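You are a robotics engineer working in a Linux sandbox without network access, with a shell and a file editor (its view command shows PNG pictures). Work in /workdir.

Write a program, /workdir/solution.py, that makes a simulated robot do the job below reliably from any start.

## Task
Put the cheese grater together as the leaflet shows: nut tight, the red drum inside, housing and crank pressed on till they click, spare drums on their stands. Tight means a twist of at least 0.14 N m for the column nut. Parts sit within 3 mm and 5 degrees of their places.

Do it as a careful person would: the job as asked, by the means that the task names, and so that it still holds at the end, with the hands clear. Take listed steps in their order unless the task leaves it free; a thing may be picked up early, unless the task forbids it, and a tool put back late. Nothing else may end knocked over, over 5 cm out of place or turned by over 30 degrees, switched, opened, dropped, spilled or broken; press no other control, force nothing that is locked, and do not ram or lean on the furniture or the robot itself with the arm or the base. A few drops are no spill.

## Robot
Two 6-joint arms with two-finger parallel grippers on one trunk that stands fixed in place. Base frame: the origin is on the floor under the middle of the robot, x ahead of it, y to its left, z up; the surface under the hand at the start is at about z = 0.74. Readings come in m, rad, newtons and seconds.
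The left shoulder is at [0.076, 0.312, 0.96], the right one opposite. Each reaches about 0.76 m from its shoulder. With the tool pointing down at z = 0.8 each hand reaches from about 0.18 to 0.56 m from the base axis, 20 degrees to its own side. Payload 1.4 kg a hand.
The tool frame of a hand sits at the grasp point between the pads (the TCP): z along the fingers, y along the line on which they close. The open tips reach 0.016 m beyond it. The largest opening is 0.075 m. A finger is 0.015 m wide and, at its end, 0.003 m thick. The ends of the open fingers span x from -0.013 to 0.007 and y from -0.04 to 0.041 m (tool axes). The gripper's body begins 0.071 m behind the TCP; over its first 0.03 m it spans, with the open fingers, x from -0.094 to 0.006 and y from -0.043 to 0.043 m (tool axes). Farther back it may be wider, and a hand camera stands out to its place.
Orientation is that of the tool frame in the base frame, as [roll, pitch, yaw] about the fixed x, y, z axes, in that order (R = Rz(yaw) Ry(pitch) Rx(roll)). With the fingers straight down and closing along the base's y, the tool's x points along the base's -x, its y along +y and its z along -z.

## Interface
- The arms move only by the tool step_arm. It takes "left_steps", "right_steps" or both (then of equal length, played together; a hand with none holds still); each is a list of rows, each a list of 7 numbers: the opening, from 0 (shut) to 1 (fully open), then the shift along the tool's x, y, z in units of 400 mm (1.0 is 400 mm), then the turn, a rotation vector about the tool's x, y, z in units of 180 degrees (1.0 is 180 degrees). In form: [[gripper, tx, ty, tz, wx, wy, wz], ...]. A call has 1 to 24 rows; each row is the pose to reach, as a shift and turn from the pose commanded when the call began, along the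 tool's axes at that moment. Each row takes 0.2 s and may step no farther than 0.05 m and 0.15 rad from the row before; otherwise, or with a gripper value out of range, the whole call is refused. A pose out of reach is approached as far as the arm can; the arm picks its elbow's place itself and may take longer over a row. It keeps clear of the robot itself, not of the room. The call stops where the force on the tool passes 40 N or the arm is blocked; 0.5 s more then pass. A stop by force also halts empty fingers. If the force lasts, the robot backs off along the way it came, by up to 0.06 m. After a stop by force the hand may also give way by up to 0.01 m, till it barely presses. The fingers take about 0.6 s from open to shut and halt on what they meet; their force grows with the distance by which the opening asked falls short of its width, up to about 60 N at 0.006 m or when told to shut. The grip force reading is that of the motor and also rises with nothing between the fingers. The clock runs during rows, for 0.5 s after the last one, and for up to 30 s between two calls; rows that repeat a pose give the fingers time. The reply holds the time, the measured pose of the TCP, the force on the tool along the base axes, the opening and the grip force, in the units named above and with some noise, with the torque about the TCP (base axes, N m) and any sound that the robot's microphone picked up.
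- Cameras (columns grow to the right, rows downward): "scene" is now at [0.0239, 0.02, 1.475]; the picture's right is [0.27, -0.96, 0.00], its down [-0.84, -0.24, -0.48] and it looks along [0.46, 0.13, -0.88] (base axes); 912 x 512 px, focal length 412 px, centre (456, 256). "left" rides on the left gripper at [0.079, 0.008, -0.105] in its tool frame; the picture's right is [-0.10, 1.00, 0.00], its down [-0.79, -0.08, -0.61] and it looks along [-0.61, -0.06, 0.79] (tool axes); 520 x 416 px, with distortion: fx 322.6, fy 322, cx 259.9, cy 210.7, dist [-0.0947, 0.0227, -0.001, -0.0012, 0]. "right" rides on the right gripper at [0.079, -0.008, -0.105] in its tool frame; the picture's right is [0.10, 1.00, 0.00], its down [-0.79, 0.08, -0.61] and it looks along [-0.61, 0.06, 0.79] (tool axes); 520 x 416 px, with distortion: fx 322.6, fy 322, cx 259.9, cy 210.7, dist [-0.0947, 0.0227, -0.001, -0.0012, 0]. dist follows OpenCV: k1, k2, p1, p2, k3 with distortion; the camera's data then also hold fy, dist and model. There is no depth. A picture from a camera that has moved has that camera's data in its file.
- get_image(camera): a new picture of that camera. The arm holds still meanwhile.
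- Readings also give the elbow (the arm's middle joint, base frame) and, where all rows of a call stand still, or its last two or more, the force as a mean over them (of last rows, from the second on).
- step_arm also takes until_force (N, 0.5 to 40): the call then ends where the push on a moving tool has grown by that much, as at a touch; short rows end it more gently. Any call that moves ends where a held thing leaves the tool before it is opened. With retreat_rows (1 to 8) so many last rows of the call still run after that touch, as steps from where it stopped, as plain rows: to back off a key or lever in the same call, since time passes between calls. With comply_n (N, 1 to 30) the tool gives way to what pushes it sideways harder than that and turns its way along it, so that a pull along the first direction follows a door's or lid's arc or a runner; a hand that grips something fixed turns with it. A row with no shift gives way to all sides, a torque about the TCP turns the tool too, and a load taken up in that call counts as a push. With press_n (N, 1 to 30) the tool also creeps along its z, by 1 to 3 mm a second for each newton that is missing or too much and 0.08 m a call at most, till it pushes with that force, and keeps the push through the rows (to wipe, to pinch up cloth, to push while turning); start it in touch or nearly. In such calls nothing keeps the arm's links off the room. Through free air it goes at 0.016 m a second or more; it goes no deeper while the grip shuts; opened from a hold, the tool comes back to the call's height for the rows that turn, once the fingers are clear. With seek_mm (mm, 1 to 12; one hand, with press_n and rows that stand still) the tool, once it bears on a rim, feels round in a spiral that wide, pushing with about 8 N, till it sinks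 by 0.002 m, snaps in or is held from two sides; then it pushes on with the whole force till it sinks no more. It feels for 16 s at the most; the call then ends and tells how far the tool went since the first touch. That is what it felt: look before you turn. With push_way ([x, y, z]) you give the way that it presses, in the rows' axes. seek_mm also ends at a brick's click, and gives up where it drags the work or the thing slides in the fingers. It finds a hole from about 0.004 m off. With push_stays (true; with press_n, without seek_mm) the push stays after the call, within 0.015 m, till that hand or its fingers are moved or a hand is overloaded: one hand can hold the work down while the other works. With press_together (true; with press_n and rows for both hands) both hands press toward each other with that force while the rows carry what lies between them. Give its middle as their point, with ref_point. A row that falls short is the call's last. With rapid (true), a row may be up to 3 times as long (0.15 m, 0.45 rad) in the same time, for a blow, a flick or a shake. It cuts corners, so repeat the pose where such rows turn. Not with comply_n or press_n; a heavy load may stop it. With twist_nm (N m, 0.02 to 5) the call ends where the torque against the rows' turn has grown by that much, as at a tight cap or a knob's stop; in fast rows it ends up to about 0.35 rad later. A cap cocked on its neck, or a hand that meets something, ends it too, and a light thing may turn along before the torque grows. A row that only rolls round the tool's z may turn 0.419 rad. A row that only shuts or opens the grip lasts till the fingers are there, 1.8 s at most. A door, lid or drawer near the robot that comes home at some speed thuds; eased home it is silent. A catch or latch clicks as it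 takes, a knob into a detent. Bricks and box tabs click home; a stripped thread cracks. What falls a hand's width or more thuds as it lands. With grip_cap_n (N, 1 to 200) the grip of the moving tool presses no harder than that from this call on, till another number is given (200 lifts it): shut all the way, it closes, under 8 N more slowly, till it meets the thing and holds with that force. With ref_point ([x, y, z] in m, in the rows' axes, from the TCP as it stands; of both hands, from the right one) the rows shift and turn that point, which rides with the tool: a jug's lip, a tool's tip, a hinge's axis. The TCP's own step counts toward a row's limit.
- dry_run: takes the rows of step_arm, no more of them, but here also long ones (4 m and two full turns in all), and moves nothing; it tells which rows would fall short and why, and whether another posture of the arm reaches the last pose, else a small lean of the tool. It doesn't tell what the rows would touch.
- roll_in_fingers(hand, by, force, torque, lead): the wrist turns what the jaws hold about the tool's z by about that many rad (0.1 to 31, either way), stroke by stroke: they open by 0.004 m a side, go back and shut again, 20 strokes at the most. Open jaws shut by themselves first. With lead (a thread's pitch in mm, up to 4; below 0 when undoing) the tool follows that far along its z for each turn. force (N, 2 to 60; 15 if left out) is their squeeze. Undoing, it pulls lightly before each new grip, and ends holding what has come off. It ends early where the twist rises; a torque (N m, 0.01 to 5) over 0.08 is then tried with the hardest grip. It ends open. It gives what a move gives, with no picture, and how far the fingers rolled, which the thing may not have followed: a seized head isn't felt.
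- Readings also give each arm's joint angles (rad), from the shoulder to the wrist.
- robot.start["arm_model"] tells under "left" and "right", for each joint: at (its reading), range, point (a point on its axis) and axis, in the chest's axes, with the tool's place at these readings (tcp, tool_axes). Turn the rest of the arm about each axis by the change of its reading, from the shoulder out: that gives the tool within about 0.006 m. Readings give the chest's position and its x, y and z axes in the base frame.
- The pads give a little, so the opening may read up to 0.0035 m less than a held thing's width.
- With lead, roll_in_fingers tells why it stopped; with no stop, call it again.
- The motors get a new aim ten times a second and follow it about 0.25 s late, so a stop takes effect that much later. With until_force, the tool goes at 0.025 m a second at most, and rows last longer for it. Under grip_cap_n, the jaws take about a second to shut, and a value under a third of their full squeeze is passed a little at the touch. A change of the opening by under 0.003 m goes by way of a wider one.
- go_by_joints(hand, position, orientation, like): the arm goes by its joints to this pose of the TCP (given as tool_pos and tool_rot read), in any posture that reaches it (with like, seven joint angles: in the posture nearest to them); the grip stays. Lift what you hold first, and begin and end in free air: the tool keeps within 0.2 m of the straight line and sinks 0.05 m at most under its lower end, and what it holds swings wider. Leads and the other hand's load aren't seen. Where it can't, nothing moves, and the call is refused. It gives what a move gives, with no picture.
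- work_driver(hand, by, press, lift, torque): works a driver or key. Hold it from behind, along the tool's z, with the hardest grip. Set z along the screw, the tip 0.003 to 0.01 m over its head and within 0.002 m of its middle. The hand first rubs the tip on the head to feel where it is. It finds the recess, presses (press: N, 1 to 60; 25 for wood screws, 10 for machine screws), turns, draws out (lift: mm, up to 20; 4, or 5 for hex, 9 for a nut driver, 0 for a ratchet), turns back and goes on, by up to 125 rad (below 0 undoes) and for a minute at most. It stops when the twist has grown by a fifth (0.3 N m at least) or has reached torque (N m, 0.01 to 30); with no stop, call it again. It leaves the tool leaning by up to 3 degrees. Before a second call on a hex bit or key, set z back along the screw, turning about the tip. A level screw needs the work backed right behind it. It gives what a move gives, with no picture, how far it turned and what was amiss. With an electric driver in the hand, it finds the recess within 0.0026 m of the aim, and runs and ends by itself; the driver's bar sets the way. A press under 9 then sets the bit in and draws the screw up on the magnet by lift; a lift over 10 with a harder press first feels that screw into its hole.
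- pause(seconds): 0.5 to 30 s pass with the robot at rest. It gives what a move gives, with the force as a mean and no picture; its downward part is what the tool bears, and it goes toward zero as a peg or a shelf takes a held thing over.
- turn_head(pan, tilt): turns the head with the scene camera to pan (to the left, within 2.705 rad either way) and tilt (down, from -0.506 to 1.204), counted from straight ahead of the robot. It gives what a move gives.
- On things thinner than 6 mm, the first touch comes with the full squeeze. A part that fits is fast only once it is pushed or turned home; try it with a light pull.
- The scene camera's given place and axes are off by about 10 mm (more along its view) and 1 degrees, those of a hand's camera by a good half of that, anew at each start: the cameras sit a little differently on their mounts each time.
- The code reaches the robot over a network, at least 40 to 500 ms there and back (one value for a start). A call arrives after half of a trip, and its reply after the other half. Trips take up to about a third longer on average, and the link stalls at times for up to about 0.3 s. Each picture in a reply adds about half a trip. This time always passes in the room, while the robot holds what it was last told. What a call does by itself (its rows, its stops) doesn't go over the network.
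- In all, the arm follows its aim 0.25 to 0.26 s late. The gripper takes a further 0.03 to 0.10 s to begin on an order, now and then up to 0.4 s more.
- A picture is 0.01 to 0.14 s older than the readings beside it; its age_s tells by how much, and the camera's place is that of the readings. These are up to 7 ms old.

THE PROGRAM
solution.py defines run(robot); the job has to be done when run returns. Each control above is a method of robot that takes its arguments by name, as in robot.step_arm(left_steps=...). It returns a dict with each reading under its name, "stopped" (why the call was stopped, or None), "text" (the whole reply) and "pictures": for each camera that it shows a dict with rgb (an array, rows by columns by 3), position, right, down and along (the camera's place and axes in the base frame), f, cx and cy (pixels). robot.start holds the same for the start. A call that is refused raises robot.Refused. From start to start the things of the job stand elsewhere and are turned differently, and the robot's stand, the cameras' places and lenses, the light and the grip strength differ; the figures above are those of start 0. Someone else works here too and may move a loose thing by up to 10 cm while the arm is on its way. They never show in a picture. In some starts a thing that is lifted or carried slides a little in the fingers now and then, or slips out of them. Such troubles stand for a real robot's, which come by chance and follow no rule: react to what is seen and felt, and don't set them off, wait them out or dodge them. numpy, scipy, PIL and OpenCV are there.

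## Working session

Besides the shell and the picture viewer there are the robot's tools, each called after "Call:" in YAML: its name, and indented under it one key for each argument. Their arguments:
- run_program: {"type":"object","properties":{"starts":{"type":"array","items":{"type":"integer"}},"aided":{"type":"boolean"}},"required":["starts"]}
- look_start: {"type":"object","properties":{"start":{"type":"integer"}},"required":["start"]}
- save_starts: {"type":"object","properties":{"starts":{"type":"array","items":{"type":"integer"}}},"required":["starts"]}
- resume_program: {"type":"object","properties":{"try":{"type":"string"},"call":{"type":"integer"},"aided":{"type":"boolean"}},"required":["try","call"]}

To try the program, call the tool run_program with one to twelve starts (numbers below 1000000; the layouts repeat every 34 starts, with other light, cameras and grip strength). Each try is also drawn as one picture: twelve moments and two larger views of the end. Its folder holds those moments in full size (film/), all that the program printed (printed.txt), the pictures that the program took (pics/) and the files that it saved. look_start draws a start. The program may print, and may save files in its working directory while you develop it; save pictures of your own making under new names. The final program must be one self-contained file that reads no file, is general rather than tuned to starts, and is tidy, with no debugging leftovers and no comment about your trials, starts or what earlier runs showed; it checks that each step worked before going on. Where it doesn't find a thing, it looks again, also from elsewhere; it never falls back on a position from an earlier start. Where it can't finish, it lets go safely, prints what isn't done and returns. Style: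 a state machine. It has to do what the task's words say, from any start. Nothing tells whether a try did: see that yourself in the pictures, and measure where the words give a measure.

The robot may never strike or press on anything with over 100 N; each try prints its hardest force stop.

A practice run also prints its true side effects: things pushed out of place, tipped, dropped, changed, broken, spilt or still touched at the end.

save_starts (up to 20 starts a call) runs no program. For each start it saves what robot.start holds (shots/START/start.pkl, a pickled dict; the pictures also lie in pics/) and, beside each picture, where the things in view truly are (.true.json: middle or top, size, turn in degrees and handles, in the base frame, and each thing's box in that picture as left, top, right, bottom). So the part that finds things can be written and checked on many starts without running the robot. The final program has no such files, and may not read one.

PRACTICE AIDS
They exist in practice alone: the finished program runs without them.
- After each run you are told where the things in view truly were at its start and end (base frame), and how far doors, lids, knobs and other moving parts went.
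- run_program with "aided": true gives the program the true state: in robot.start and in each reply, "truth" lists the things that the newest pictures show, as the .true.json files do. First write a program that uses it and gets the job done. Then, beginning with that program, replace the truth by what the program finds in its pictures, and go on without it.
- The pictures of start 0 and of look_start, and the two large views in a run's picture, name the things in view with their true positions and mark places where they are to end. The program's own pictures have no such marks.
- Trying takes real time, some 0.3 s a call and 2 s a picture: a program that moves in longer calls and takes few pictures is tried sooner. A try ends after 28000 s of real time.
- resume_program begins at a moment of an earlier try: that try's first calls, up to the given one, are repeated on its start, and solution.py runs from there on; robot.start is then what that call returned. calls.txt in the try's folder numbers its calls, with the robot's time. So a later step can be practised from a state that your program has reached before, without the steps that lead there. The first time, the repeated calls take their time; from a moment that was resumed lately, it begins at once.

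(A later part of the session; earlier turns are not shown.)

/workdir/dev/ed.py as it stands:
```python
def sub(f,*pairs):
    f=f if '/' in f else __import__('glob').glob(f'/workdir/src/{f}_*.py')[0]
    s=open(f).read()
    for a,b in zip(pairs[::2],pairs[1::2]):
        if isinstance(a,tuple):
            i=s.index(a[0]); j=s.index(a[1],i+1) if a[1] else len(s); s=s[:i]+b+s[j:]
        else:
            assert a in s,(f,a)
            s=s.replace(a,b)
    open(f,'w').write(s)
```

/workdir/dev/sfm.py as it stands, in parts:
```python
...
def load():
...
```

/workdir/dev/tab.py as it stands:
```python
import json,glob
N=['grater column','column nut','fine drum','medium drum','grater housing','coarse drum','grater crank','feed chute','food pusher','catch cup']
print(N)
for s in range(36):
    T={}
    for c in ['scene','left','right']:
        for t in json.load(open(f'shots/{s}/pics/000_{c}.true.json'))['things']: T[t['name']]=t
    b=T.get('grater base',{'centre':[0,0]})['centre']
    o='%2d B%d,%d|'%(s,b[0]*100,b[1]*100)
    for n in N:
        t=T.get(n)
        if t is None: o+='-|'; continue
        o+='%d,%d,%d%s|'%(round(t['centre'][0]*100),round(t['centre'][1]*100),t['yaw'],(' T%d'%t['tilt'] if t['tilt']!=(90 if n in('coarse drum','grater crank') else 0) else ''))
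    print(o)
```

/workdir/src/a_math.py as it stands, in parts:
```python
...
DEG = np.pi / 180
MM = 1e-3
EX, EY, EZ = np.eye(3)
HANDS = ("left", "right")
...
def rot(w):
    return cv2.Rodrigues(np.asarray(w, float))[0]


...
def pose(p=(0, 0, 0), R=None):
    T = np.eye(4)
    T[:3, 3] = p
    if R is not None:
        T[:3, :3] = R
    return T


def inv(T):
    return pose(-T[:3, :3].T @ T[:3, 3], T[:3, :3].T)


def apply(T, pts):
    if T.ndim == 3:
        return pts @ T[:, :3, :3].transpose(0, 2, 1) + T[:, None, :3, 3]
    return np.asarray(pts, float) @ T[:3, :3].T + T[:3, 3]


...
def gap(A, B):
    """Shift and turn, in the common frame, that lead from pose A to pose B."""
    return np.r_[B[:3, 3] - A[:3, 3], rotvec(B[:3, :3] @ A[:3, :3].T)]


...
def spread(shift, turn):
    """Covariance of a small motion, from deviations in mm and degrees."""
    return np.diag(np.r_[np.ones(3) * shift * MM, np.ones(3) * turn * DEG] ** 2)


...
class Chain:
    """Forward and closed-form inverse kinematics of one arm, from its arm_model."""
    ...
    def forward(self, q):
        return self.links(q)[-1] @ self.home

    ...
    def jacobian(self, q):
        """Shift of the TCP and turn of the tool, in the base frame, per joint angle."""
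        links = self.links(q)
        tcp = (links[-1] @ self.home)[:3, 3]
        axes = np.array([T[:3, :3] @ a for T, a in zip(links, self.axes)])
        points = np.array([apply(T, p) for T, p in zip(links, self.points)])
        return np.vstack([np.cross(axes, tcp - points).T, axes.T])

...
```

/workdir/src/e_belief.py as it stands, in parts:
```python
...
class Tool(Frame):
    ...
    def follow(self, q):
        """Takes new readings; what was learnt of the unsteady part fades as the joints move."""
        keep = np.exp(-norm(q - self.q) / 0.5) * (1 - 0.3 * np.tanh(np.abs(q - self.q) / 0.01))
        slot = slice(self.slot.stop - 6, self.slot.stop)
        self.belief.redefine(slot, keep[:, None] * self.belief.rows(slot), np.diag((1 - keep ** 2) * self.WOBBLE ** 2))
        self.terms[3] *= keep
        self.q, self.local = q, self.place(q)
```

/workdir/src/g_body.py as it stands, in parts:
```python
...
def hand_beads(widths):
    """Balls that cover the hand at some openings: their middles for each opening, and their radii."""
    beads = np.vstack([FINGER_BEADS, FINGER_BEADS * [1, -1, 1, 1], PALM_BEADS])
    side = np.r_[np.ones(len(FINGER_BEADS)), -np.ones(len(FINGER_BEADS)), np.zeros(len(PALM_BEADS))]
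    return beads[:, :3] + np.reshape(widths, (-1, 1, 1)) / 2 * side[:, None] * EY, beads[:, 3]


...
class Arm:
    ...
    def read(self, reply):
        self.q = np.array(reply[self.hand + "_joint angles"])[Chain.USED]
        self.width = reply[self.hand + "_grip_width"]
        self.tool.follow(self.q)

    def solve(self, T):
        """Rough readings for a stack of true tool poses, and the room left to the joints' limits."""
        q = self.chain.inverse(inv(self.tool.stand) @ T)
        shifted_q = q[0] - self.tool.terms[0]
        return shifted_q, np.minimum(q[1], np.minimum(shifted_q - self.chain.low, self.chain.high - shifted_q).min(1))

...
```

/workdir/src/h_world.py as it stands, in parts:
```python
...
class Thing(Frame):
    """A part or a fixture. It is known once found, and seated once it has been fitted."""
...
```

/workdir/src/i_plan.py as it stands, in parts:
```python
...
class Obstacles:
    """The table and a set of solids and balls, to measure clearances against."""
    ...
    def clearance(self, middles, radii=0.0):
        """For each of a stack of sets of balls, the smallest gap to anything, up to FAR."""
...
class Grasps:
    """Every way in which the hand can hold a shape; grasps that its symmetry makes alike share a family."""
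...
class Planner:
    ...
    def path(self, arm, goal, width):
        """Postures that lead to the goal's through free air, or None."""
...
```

View /workdir/start0/pics/000_scene.png

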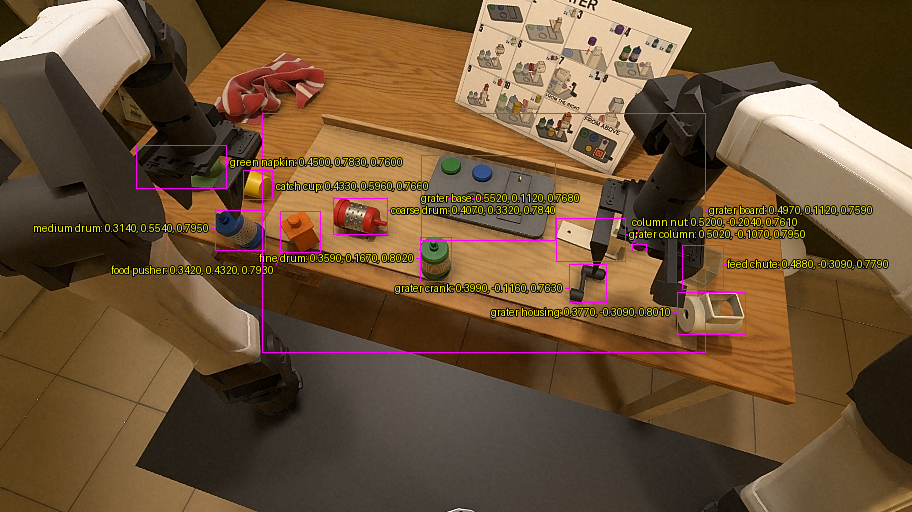

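```bash
cd /workdir; ls runs v; ls runs/007_start4 runs/009_start8; python3 dev/tab.py | head -40; cat dev/e1.py; python3 -c "
import json
print(json.dumps(json.load(open('shots/4/pics/000_scene.true.json')))[:3000])"
```

```text
runs:
002_start1
004_start4
005_start4
006_start4
007_start4
009_start30
009_start8
009_start9

v:
a.png
b.png
ba0.pkl
ba1.pkl
ba2.pkl
ba3.pkl
ba4.pkl
cal4.pkl
tab.txt
runs/007_start4:
calls.txt
film
film.png
log.pkl
o.txt
pics
printed.txt
solution.py

runs/009_start8:
calls.txt
film
film.png
log.pkl
o.txt
pics
printed.txt
solution.py
['grater column', 'column nut', 'fine drum', 'medium drum', 'grater housing', 'coarse drum', 'grater crank', 'feed chute', 'food pusher', 'catch cup']
 0 B55,11|50,-11,-9|52,-20,131|36,17,40|31,55,171 T14|38,-31,104|41,33,167|40,-12,0|49,-31,-11|34,43,142|43,60,24 T85|
 1 B45,-8|46,-28,-90|34,-6,-116|46,13,78|29,44,165 T93|29,-41,-165|31,13,78|30,-32,0|34,-50,99|37,24,115|48,33,95|
 2 B0,0|53,-32,136|43,1,-134|60,53,-137|49,48,75|60,-8,-79|41,33,65|40,-12,0|48,-16,-90|49,31,-47|40,23,25|
 3 B45,1|28,-41,-93|30,-1,135|30,38,-46|49,25,16|44,-38,-4|31,23,26|30,-22,0|45,-26,64|26,8,-164|45,43,-72|
 4 B40,11|38,-30,125|28,10,-50|46,31,91|47,49,142|48,-9,88|26,33,0|25,-12,0|33,-20,164|29,48,-80|37,40,26|
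 5 B45,1|25,0,15|32,-29,3|51,30,-75|40,29,-21|41,-35,-9|31,23,64|30,-22,0|40,-26,23|28,33,-122|46,50,-1 T85|
 6 B0,0|56,-27,6|26,25,-24|47,39,128|56,49,149|41,-42,36 T73|36,33,36|35,-12,0|55,-13,-89|29,52,51|42,57,-128|
 7 B50,6|51,-13,-90|32,6,33|44,28,-116|57,41,-169|45,-21,81|36,28,0|35,-17,0|44,-34,-31|30,47,-139|48,43,139|
 8 B40,-8|21,-20,1|34,-35,-56|34,20,-87|46,13,-7|43,-49,-164|26,13,78|25,-32,0|22,-51,51|36,13,176|38,32,159|
 9 B0,0|40,-35,0|49,-4,175|41,53,1 T93|41,36,157|63,-37,-14|46,23,83|45,-22,0|55,-39,169|55,26,143|64,23,-12|
10 B45,1|43,-20,104|34,5,161|41,25,11|51,29,-48|47,-36,23|31,23,72|30,-22,0|23,-9,25|29,34,144|39,43,-131|
11 B55,-3|37,-16,87|34,-9,64|42,-1,175|41,43,121 T13|57,-41,165|41,18,130|40,-27,0|43,-45,-18|38,28,58|-|
12 B50,6|48,-34,-108|48,-11,-68|29,10,-25|57,44,80|49,-20,-91|36,28,77|35,-17,0|36,-33,-172|46,27,-164|35,19,178|
13 B55,1|36,-11,118|41,3,-55|53,19,102|62,36,26|39,-38,-34|41,23,0|40,-22,0|50,-36,103|37,51,94 T86|38,34,45|
14 B45,1|28,-6,-168|33,-34,-62|29,55,-14 T93|24,13,97|43,-33,144|31,23,97|30,-22,0|28,-42,-99|47,40,31|42,22,-105|
15 B45,1|28,-1,-135|46,-38,-23|45,19,-15|38,55,-177 T93|30,-13,87|31,23,145|30,-22,0|30,-44,-120 T12|30,11,27|47,40,85|
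16 B40,6|37,-18,-124|21,-26,-51|45,46,173|26,15,19|25,-7,28|26,28,81|25,-17,0|26,-36,130|-|45,32,-162|
17 B50,1|44,-27,179|32,12,-179|45,22,126|55,35,59|53,-23,-151|36,23,7|35,-22,0|48,-39,155|30,37,-54|35,46,148 T18|
18 B55,-3|39,-5,-47|31,15,-100|60,14,-161|57,28,158|51,-39,12|41,18,66|40,-27,0|39,-45,-45|33,7,23|50,42,172|
19 B45,-8|41,-50,154|27,-6,119|49,11,-90|52,25,-114|60,-30,-30 T90|31,13,0|30,-32,0|25,-49,113|39,16,160|42,30,93|
20 B45,-3|43,-23,-104|45,-42,82|51,16,136|52,29,96|26,-37,54|31,18,81|30,-27,0|30,-6,-156|26,38,-52|35,33,-74|
21 B45,-8|46,-28,-90|38,12,133|51,19,-16|27,25,-107|47,-50,105|31,13,11|30,-32,0|29,-54,119 T15|29,-6,-169|46,32,-147|
22 B45,-3|46,-23,-90|27,1,163|30,-7,52|43,25,-81|46,-39,-144|31,18,54|30,-27,0|26,-34,-76|34,36,144|21,24,-78 T20|
23 B40,11|41,-8,-90|24,16,34|20,46,-101|35,38,-118|40,-21,-147|26,33,12|25,-12,0|24,-33,57 T18|24,24,98|42,53,45|
24 B55,1|38,8,-93|44,2,144|54,21,-173|49,39,-4|56,-19,-172|41,23,82|40,-22,0|35,-32,-112|50,52,5 T86|37,48,52|
25 B50,-3|44,-31,-172|30,-33,-160|31,8,-41|57,34,-47|56,-32,-136|36,18,5|35,-27,0|37,-48,36 T19|36,38,17|50,21,89|
26 B50,-3|51,-23,-90|35,-12,20|45,32,-163|45,22,19|53,-35,-90|36,18,74|35,-27,0|43,-40,-166|32,29,-59|54,36,69|
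27 B55,6|56,-13,-90|41,9,129|54,25,-85|58,45,156|48,-26,11|41,28,41|40,-17,0|46,-36,-36|42,16,-31|31,24,53 T20|
28 B50,11|43,-33,166|26,-7,-8|29,46,127|56,50,-143|57,-24,46 T1|36,33,74|35,-12,0|40,-20,137|45,58,-87|34,57,-19|
29 B55,1|56,-18,-90|49,-40,-167|41,5,115|52,48,-65|58,-30,-90|41,23,61|40,-22,0|50,-32,-104|39,43,120|60,28,-96|
30 B45,11|47,-13,-122|24,-23,153|46,31,22|28,45,-83|43,-24,5|31,33,3|30,-12,0|29,-34,-175 T18|42,62,-166 T86|46,48,97|
31 B45,6|46,-13,-90|24,-24,0|32,0,94|32,60,176 T93|50,-28,-173|31,28,54|30,-17,0|30,-35,122|52,55,-151 T86|52,37,31|
32 B55,1|40,2,-16|53,-16,-56|48,25,-93|62,31,125|53,-38,-12|41,23,79|40,-22,0|43,-30,151|42,35,-123|45,44,-36|
33 B45,11|44,-7,73|46,-26,-4|28,22,170|51,43,77|45,-18,11|31,33,4|30,-12,0|29,-34,-167 T16|-|42,40,130|
34 B0,0|50,-11,-9|52,-20,131|36,17,40|31,55,171 T14|38,-31,104|41,33,167|40,-12,0|49,-31,-11|34,43,142|43,60,24 T85|
35 B45,-8|46,-28,-90|34,-6,-116|46,13,78|29,44,165 T93|29,-41,-165|31,13,78|30,-32,0|34,-50,99|37,24,115|48,33,95|
def run(robot):
    t=time.time(); b=B(robot); rng=np.random.default_rng(0)
    for h in HANDS: b.sync(h)
    b.move(left=np.array([-1.75,0.1,1.76,1.2,1.57,0]),right=np.array([-1.75,0.1,1.76,1.2,1.57,0]))
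    b.last=robot.turn_head(pan=0,tilt=1.1); b.pic('scene','park')
    S={'left':1,'right':-1}
    for x,y,z,tilt in((0.36,0.2,0.92,0),(0.56,0.15,0.95,50)):
        q={h:b.ik(h,pose([x,y*S[h],z],rot(-EY*tilt*DEG)@DOWN)) for h in HANDS}
        b.move(**q)
        e={}
        for s in (1,-1):
            b.play({h:[q[h]-s*0.03,q[h]-s*0.03,q[h]-s*0.015,q[h],q[h]+s*0.01,q[h]+s*0.02] for h in HANDS})
            for h in HANDS: e[h,s]=b.qc(h)-b.q(h)
        band={h:(e[h,1]-e[h,-1])/2 for h in HANDS}; bias={h:(e[h,1]+e[h,-1])/2 for h in HANDS}
        for h in HANDS: b.say(h,'band',np.round(band[h]*1e3),'bias',np.round(bias[h]*1e3),b.last[h+'_ft_force'],b.last[h+'_wrist_torque'])
        for mode in ('comp','dither'):
          for k in range(4):
            tg={h:q[h]+rng.normal(0,0.006,6) for h in HANDS}
            if mode=='comp':
                b.play({h:[tg[h]+bias[h]+band[h]*np.clip((tg[h]-b.q(h))/0.001,-1,1)] for h in HANDS})
            else:
                b.play({h:[tg[h]+bias[h]+band[h]*a for a in(1.6,-1.5,1.4,-1.3,1.2,-1.1,1,-0.7,0)] for h in HANDS})
            for h in HANDS: b.say('  ',mode,h,np.round((b.q(h)-tg[h])*1e3),np.round(gap(b.ch[h].forward(tg[h]),b.pose(h))[:3]*1e3,1),b.last[h+'_ft_force'])
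        for h in HANDS: b.pic(h)
    b.save(); import os; print(t%10000,time.time()%10000,b.last['clock'],os.cpu_count(),os.uname()[1])
    t=time.time(); a=np.random.rand(600,600).astype(np.float32)
    for i in range(200): cv2.GaussianBlur(a,(0,0),2); np.exp(a)
    print('bench',time.time()-t)
{"time_s": 0.0, "things": [{"name": "grater column", "centre": [0.381, -0.299, 0.795], "size": [0.044, 0.122, 0.086], "yaw": 125.0, "tilt": 0, "foot_top_z": [0.752, 0.838], "box": [576, 258, 620, 317]}, {"name": "coarse drum", "centre": [0.257, 0.332, 0.784], "size": [0.058, 0.058, 0.099], "yaw": 0.0, "tilt": 90, "foot_top_z": [0.755, 0.813], "box": [295, 311, 346, 337]}, {"name": "fine drum", "centre": [0.46, 0.311, 0.802], "size": [0.058, 0.058, 0.099], "yaw": 91.0, "tilt": 0, "foot_top_z": [0.752, 0.851], "box": [338, 232, 368, 265]}, {"name": "medium drum", "centre": [0.47, 0.49, 0.802], "size": [0.058, 0.058, 0.099], "yaw": 142.0, "tilt": 0, "foot_top_z": [0.752, 0.851], "box": [268, 226, 303, 259]}, {"name": "feed chute", "centre": [0.333, -0.196, 0.779], "size": [0.058, 0.052, 0.055], "yaw": 164.0, "tilt": 0, "foot_top_z": [0.752, 0.807], "box": [542, 288, 570, 322]}, {"name": "food pusher", "centre": [0.286, 0.485, 0.793], "size": [0.051, 0.045, 0.083], "yaw": -80.0, "tilt": 0, "foot_top_z": [0.752, 0.835], "box": [241, 294, 279, 322]}, {"name": "catch cup", "centre": [0.37, 0.398, 0.778], "size": [0.057, 0.057, 0.052], "yaw": 26.0, "tilt": 0, "foot_top_z": [0.752, 0.804], "box": [294, 265, 325, 293]}, {"name": "column nut", "centre": [0.278, 0.103, 0.761], "size": [0.028, 0.028, 0.018], "yaw": -50.0, "tilt": 0, "foot_top_z": [0.752, 0.77], "box": [421, 317, 434, 331]}, {"name": "grater housing", "centre": [0.483, -0.091, 0.801], "size": [0.074, 0.061, 0.098], "yaw": 88.0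, "tilt": 0, "foot_top_z": [0.752, 0.85], "box": [495, 225, 528, 259]}, {"name": "grater crank", "centre": [0.249, -0.116, 0.763], "size": [0.077, 0.022, 0.056], "yaw": 0.0, "tilt": 90, "foot_top_z": [0.752, 0.774], "box": [510, 324, 536, 358]}, {"name": "grater board", "centre": [0.347, 0.112, 0.759], "size": [0.86, 0.33, 0.038], "yaw": -90.0, "tilt": 0, "foot_top_z": [0.74, 0.778], "box": [229, 232, 618, 377]}, {"name": "grater base", "centre": [0.402, 0.112, 0.768], "size": [0.26, 0.16, 0.032], "yaw": -90.0, "tilt": 0, "foot_top_z": [0.752, 0.784], "box": [373, 248, 481, 309]}, {"name": "green napkin", "centre": [0.3, 0.783, 0.76], "corners": [[0.311, 0.679, 0.741], [0.321, 0.91, 0.754], [0.282, 0.927, 0.741], [0.283, 0.662, 0.741]], "top_z": 0.801, "own_corners": [[0.321, 0.768, 0.74], [0.283, 0.662, 0.741], [0.346, 0.743, 0.751], [0.282, 0.927, 0.741]], "lies_open": 0.18, "box": [150, 286, 201, 324]}, {"name": "red striped towel", "centre": [0.555, 0.732, 0.759], "corners": [[0.664, 0.616, 0.764], [0.729, 0.771, 0.742], [0.48, 0.833, 0.741], [0.464, 0.699, 0.741]], "top_z": 0.808, "own_corners": [[0.53, 0.819, 0.753], [0.464, 0.699, 0.741], [0.542, 0.623, 0.742], [0.729, 0.771, 0.742]], "lies_open": 0.31, "box": [193, 180, 272, 252]}]}
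```

```bash
cd /workdir; df -h . | tail -1; ls runs/007_start4/pics | head -8; ls runs/007_start4/pics | wc -l; head -12 runs/007_start4/calls.txt | cut -c1-200; cat > /tmp/a.py <<'E'
exec(open('dev/lib.py').read())
np.set_printoptions(precision=4)
L=pickle.load(open('runs/007_start4/log.pkl','rb')); d=pickle.load(open('shots/4/start.pkl','rb'))
ch={h:Chain(d['arm_model'][h],[0,0,.96]) for h in HANDS}
P=[e for e in L if e[0]=='pic' and e[1]!='scene']
print({k:v for k,v in P[0][3].items() if k!='rgb'}); print(P[0][5])
def cam(p): return pose(p['position'],Rotation.from_matrix(np.column_stack([p['right'],p['down'],p['along']])).as_matrix())
def tp(r,h): return pose(r[h+'_tool_pos'],Rotation.from_euler('xyz',r[h+'_tool_rot']).as_matrix())
M={h:inv(tp(d,h))@cam(d['pictures'][h]) for h in HANDS}
for e in P[:14]:
    h=e[1]; q=np.array(e[5][h+'_joint angles'])[Chain.USED]
    print(h,np.round(gap(tp(e[5],h),cam(e[3])@inv(M[h]))*1e3,1),np.round(gap(tp(e[5],h),ch[h].forward(q))*1e3,1))
print([e[2]['text'] for e in L if e[0]=='move'][3])
E
python3 /tmp/a.py
```

```text
/dev/vda        252G  1.7G   80G   3% /
000_left.json
000_left.png
000_right.json
000_right.png
000_scene.json
000_scene.png
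003_right.json
003_right.png
40
1 2.0 s step_arm
2 3.1 s step_arm
3 3.2 s get_image
4 4.4 s step_arm
5 4.7 s get_image
6 6.0 s step_arm
7 6.2 s get_image
8 7.3 s step_arm
9 10.8 s step_arm
10 10.9 s get_image
11 13.9 s step_arm
12 15.0 s step_arm
{'position': array([ 0.3036, -0.0572,  0.9769]), 'right': array([-0.711 ,  0.7031,  0.    ]), 'down': array([0.5555, 0.5617, 0.6131]), 'along': array([ 0.4311,  0.436 , -0.79  ]), 'f': 322.6, 'cx': 259.9, 'cy': 210.7, 'fy': 322.0, 'dist': array([-0.0947,  0.0227, -0.001 , -0.0012,  0.    ]), 'model': 'radial', 'age_s': 0.036}
{'stopped': None, 'clock': 3.1, 'left_tool_pos': [0.246, 0.4872, 0.9696], 'left_tool_rot': [3.129, -0.003, -3.14], 'left_ft_force': [0.5, -0.2, 0.5], 'left_mean force': [-0.1, 0.06, 0.15], 'left_wrist_torque': [0.02, -0.01, 0.0], 'left_grip_width': 0.075, 'left_gripper_force': 0.1, 'left_joint angles': [-0.677, 0.091, 0.0, 1.773, 1.274, 1.583, -0.677], 'left_elbow': [0.0941, 0.3269, 1.223], 'right_tool_pos': [0.3596, -0.0007, 0.8723], 'right_tool_rot': [3.14, 0.0, -2.449], 'right_ft_force': [-3.3, -2.6, -0.3], 'right_mean force': [-2.67, -2.87, -0.35], 'right_wrist_torque': [0.0, 0.04, -0.02], 'right_grip_width': 0.038, 'right_gripper_force': 0.0, 'right_joint angles': [0.775, 0.838, 0.0, 1.07, 1.234, 1.569, 0.084], 'right_elbow': [0.2139, -0.1492, 1.1368], "right joints allow a turn about the tool's z of": [1.92, -2.094], 'chest position': [0.0002, 0.0, 0.96], 'chest axes': [[1.0, 0.0, 0.0], [0.0, 1.0, 0.0], [0.0, 0.0, 1.0]], 'head pan, tilt': [0.073, 1.018], 'pictures': {}}
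right [ 0.2 -0.5 -0.  -0.6 -0.2  0.2] [ 0.  -0.2 -0.4 -0.2  0.5 -1.6]
right [ 0.3 -0.5  0.2 -0.5  0.1  0.4] [ 0.4 -0.   0.4  1.5 -0.6 -1.6]
right [ 0.4 -0.3 -0.   0.   1.6 -1.1] [ 0.5  0.2  0.1  1.1  0.2 -0.6]
left [-0.7 -0.1  0.2  0.1 -1.6 -0.1] [-0.5 -0.3 -0.3 -0.3  2.8  0.4]
left [-0.6 -0.2  0.2  0.  -1.6 -0.4] [-0.2 -0.3 -0.3 -0.1  1.3 -1. ]
left [-0.7 -0.2  0.3 -0.1 -1.5 -0.8] [ 0.4 -0.3 -0.1 -0.5 -0.6 -1. ]
left [-0.6 -0.2  0.2 -0.2 -1.5 -1. ] [ 0.3 -0.3  0.2 -0.7 -1.6 -1. ]
right [ 0.1 -0.3 -0.1  0.4 -0.3  0.8] [-0.6 -0.2 -0.   0.7  1.2  0.4]
right [ 0.3 -0.3 -0.   0.3 -0.2  0.4] [-0.4  0.1 -0.2  1.3  0.5  0.4]
right [ 0.2 -0.3 -0.1  0.2 -0.2  1. ] [-0.2 -0.2 -0.1  1.3  0.5  0.4]
right [ 0.7 -0.1 -0.1  0.2 -0.   1.1] [ 0.3 -0.1  0.2  1.3  0.5  0.4]
right [ 0.6 -0.1 -0.1  0.1 -0.   1.2] [ 0.5 -0.5 -0.4 -0.8 -0.1  0.4]
right [ 0.6 -0.3 -0.1 -0.  -0.   1.2] [ 0.5 -0.6 -0.2 -0.8 -0.1  0.4]
right [ 0.4 -0.9  0.   0.1  0.2  0.5] [ 0.2 -0.7  0.1 -0.8 -0.1  0.4]Traceback (most recent call last):
  File "/tmp/a.py", line 13, in <module>
    print([e[2]['text'] for e in L if e[0]=='move'][3])
           ~~~~^^^^^^^^
IndexError: only integers, slices (`:`), ellipsis (`...`), numpy.newaxis (`None`) and integer or boolean arrays are valid indices
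```

```bash
cd /workdir; cat > /tmp/e.py <<'E'
import sys; sys.path.insert(0,'dev')
from ed import sub
sub('d',("# Each part's shape, its colour",None),'''
class Step:
    """One step of the leaflet. Places are in mm in the base's axes: x to the right, y away, z up.

    The part goes on its support along `way`, and may touch it over the last `stroke` of that way.
    """

    def __init__(self, kind, colour, support, seat, stroke, way=-EZ, turn=None):
        self.kind, self.colour, self.support = kind, colour, support
        self.seat, self.stroke, self.way = pose(np.array(seat) * MM, turn), stroke * MM, way


KIT = {
    "column": Step(COLUMN, PALE, "base", (55, 6, 12), 20),
    "nut": Step(NUT, PURPLE, "base", (55, 47, 18), 14),
    "green drum": Step(DRUM, GREEN, "base", (-96, 44.3, 12), 10),
    "blue drum": Step(DRUM, BLUE, "base", (-26, 44.3, 12), 10),
    "housing": Step(HOUSING, PALE, "column", (57.6, -35.2, 78), 20),
    "red drum": Step(DRUM, RED, "housing", (11.3, -35.2, 129), 66, EX, ALONG_X),
    "crank": Step(CRANK, DARK, "housing", (95.5, -35.2, 129), 15, -EX, ALONG_X),
    "chute": Step(CHUTE, CLEAR, "housing", (55, -35.2, 167), 10),
    "pusher": Step(PUSHER, ORANGE, "housing", (55, -35.2, 161), 61),
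    "cup": Step(CUP, YELLOW, "base", (-24, -35, 12), 4),
}
''')
sub('g',"""        self.load = None
        self.read(start)
""","""        self.load = None
        self.read(start)
        self.aim, self.opening, self.anchored = self.q, OPEN, False
        self.droop, self.lead = np.zeros(6), np.zeros(6)
""",
("    def read(self, reply):","    def solve"),'''    def read(self, reply):
        """Takes the joint angles from a reply, refined by the finer reading of the tool's pose."""
        q = np.array(reply[self.hand + "_joint angles"])[Chain.USED]
        T = pose(reply[self.hand + "_tool_pos"], Rotation.from_euler("xyz", reply[self.hand + "_tool_rot"]).as_matrix())
        J = self.chain.jacobian(q)
        self.q = q + J.T @ np.linalg.solve(J @ J.T + spread(50, 12), gap(self.chain.forward(q), T))
        self.width = reply[self.hand + "_grip_width"]
        self.tool.follow(self.q)

''')
sub('h',"def __init__(self, belief, name, kind, colour=PALE, seat=(0, 0, 0), turn=None):","def __init__(self, belief, name, kind, colour=PALE):",
"        self.seat = pose(np.array(seat) * MM, turn)\n","",
"{name: Thing(self.belief, name, *entry) for name, entry in KIT.items()}","{name: Thing(self.belief, name, step.kind, step.colour) for name, step in KIT.items()}",
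"    def bare(self, pts):",'''    def support(self, part):
        return self.parts.get(KIT[part.name].support, self.base)

    def seat(self, part):
        """Where a part belongs, in the axes of its support."""
        step = KIT[part.name]
        return inv(KIT[step.support].seat) @ step.seat if step.support in KIT else step.seat

    def bare(self, pts):''')
sub('i',("class Grasps:","def opening_for"),'''class Grasps:
    """Ways in which the hand can hold a shape; grasps that its symmetry makes alike share a family."""

    def __init__(self, rows):
        self.G, self.widths, self.costs, self.family = map(np.array, zip(*rows))
        self.families = self.family.max() + 1

    @classmethod
    def of(cls, kind):
        rows, families, itself = [], {}, Obstacles([(kind, np.eye(4))], table=-1)
        for n, (at, headings, width, depth, cost) in enumerate(kind.grips):
            middles, radii = hand_beads(width * MM)
            for heading, lean, flip in product(headings, range(0, 181, 10), (0, 1)):
                R = rot(EZ * (heading - 90) * DEG) @ rot(EY * (180 - lean) * DEG) @ rot(EZ * np.pi * flip)
                G = pose(np.array(at) * MM, R) @ pose([0.2 * depth * MM, 0, (depth - 16) * MM])
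                alike = (n, lean, flip, heading % (360 // kind.fold) if kind.fold else 0)
                if itself.clearance(apply(G[None], middles), np.where(radii > 0.01, radii, 0))[0] > -0.6 * MM:
                    rows.append((G, width * MM, cost, families.setdefault(alike, len(families))))
        return cls(rows)

    @classmethod
    def held(cls, arm):
        fold = arm.load.kind.fold or 36
        return cls([(pose(R=rot(EZ * 2 * np.pi * k / fold)) @ inv(arm.load.local), arm.width, 0.0, 0) for k in range(fold)])


GRASPS = {kind: Grasps.of(kind) for kind in {step.kind for step in KIT.values()}}


''')
sub('a',"import numpy as np\nimport cv2\n","from itertools import product\n\nimport cv2\nimport numpy as np\n")
E
python3 /tmp/e.py; time python3 -c "
exec(open('dev/lib.py').read()); print({n:len(GRASPS[k.kind].G) for n,k in KIT.items()})
L=pickle.load(open('runs/009_start8/log.pkl','rb'))
print([e[2]['text'] for e in L if e[0]=='move'][3])"; cat runs/009_start8/printed.txt | tail
```

```text
{'column': 110, 'nut': 912, 'green drum': 1512, 'blue drum': 1512, 'housing': 147, 'red drum': 1512, 'crank': 1198, 'chute': 100, 'pusher': 540, 'cup': 912}
clock: 15.6
left_tool_pos: [0.3688, 0.2027, 0.9239]
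left_tool_rot: [-3.119, 0.035, -3.14]
left_ft_force: [1.3, -0.9, -0.6]
left_wrist_torque: [0.03, 0.03, 0.0]
left_grip_width: 0.0749
left_gripper_force: 0.1
left_joint angles: [0.264, 0.34, 0.0, 1.644, 1.119, 1.559, 0.265]
left_elbow: [0.164, 0.2718, 1.2091]
right_tool_pos: [0.3679, -0.2004, 0.9233]
right_tool_rot: [3.121, 0.031, 3.14]
right_ft_force: [-0.8, -0.5, -1.1]
right_wrist_torque: [0.0, -0.03, -0.03]
right_grip_width: 0.0749
right_gripper_force: 0.0
right_joint angles: [0.269, 0.344, 0.0, 1.642, 1.121, 1.559, 0.271]
right_elbow: [0.165, -0.2709, 1.2089]
left joints allow a turn about the tool's z of: [2.443, -1.745]
right joints allow a turn about the tool's z of: [1.745, -2.443]
chest position: [-0.0, -0.0, 0.9599]
chest axes: [[1.0, 0.0, 0.0], [0.0, 1.0, 0.0], [0.0, 0.0, 1.0]]
head pan, tilt: [0.0, 1.098]
2618.9213302135468 2694.736079931259 49.5 2 vm
bench 0.33268165588378906
real	0m1.620s
user	0m1.717s
sys	0m0.048s
```

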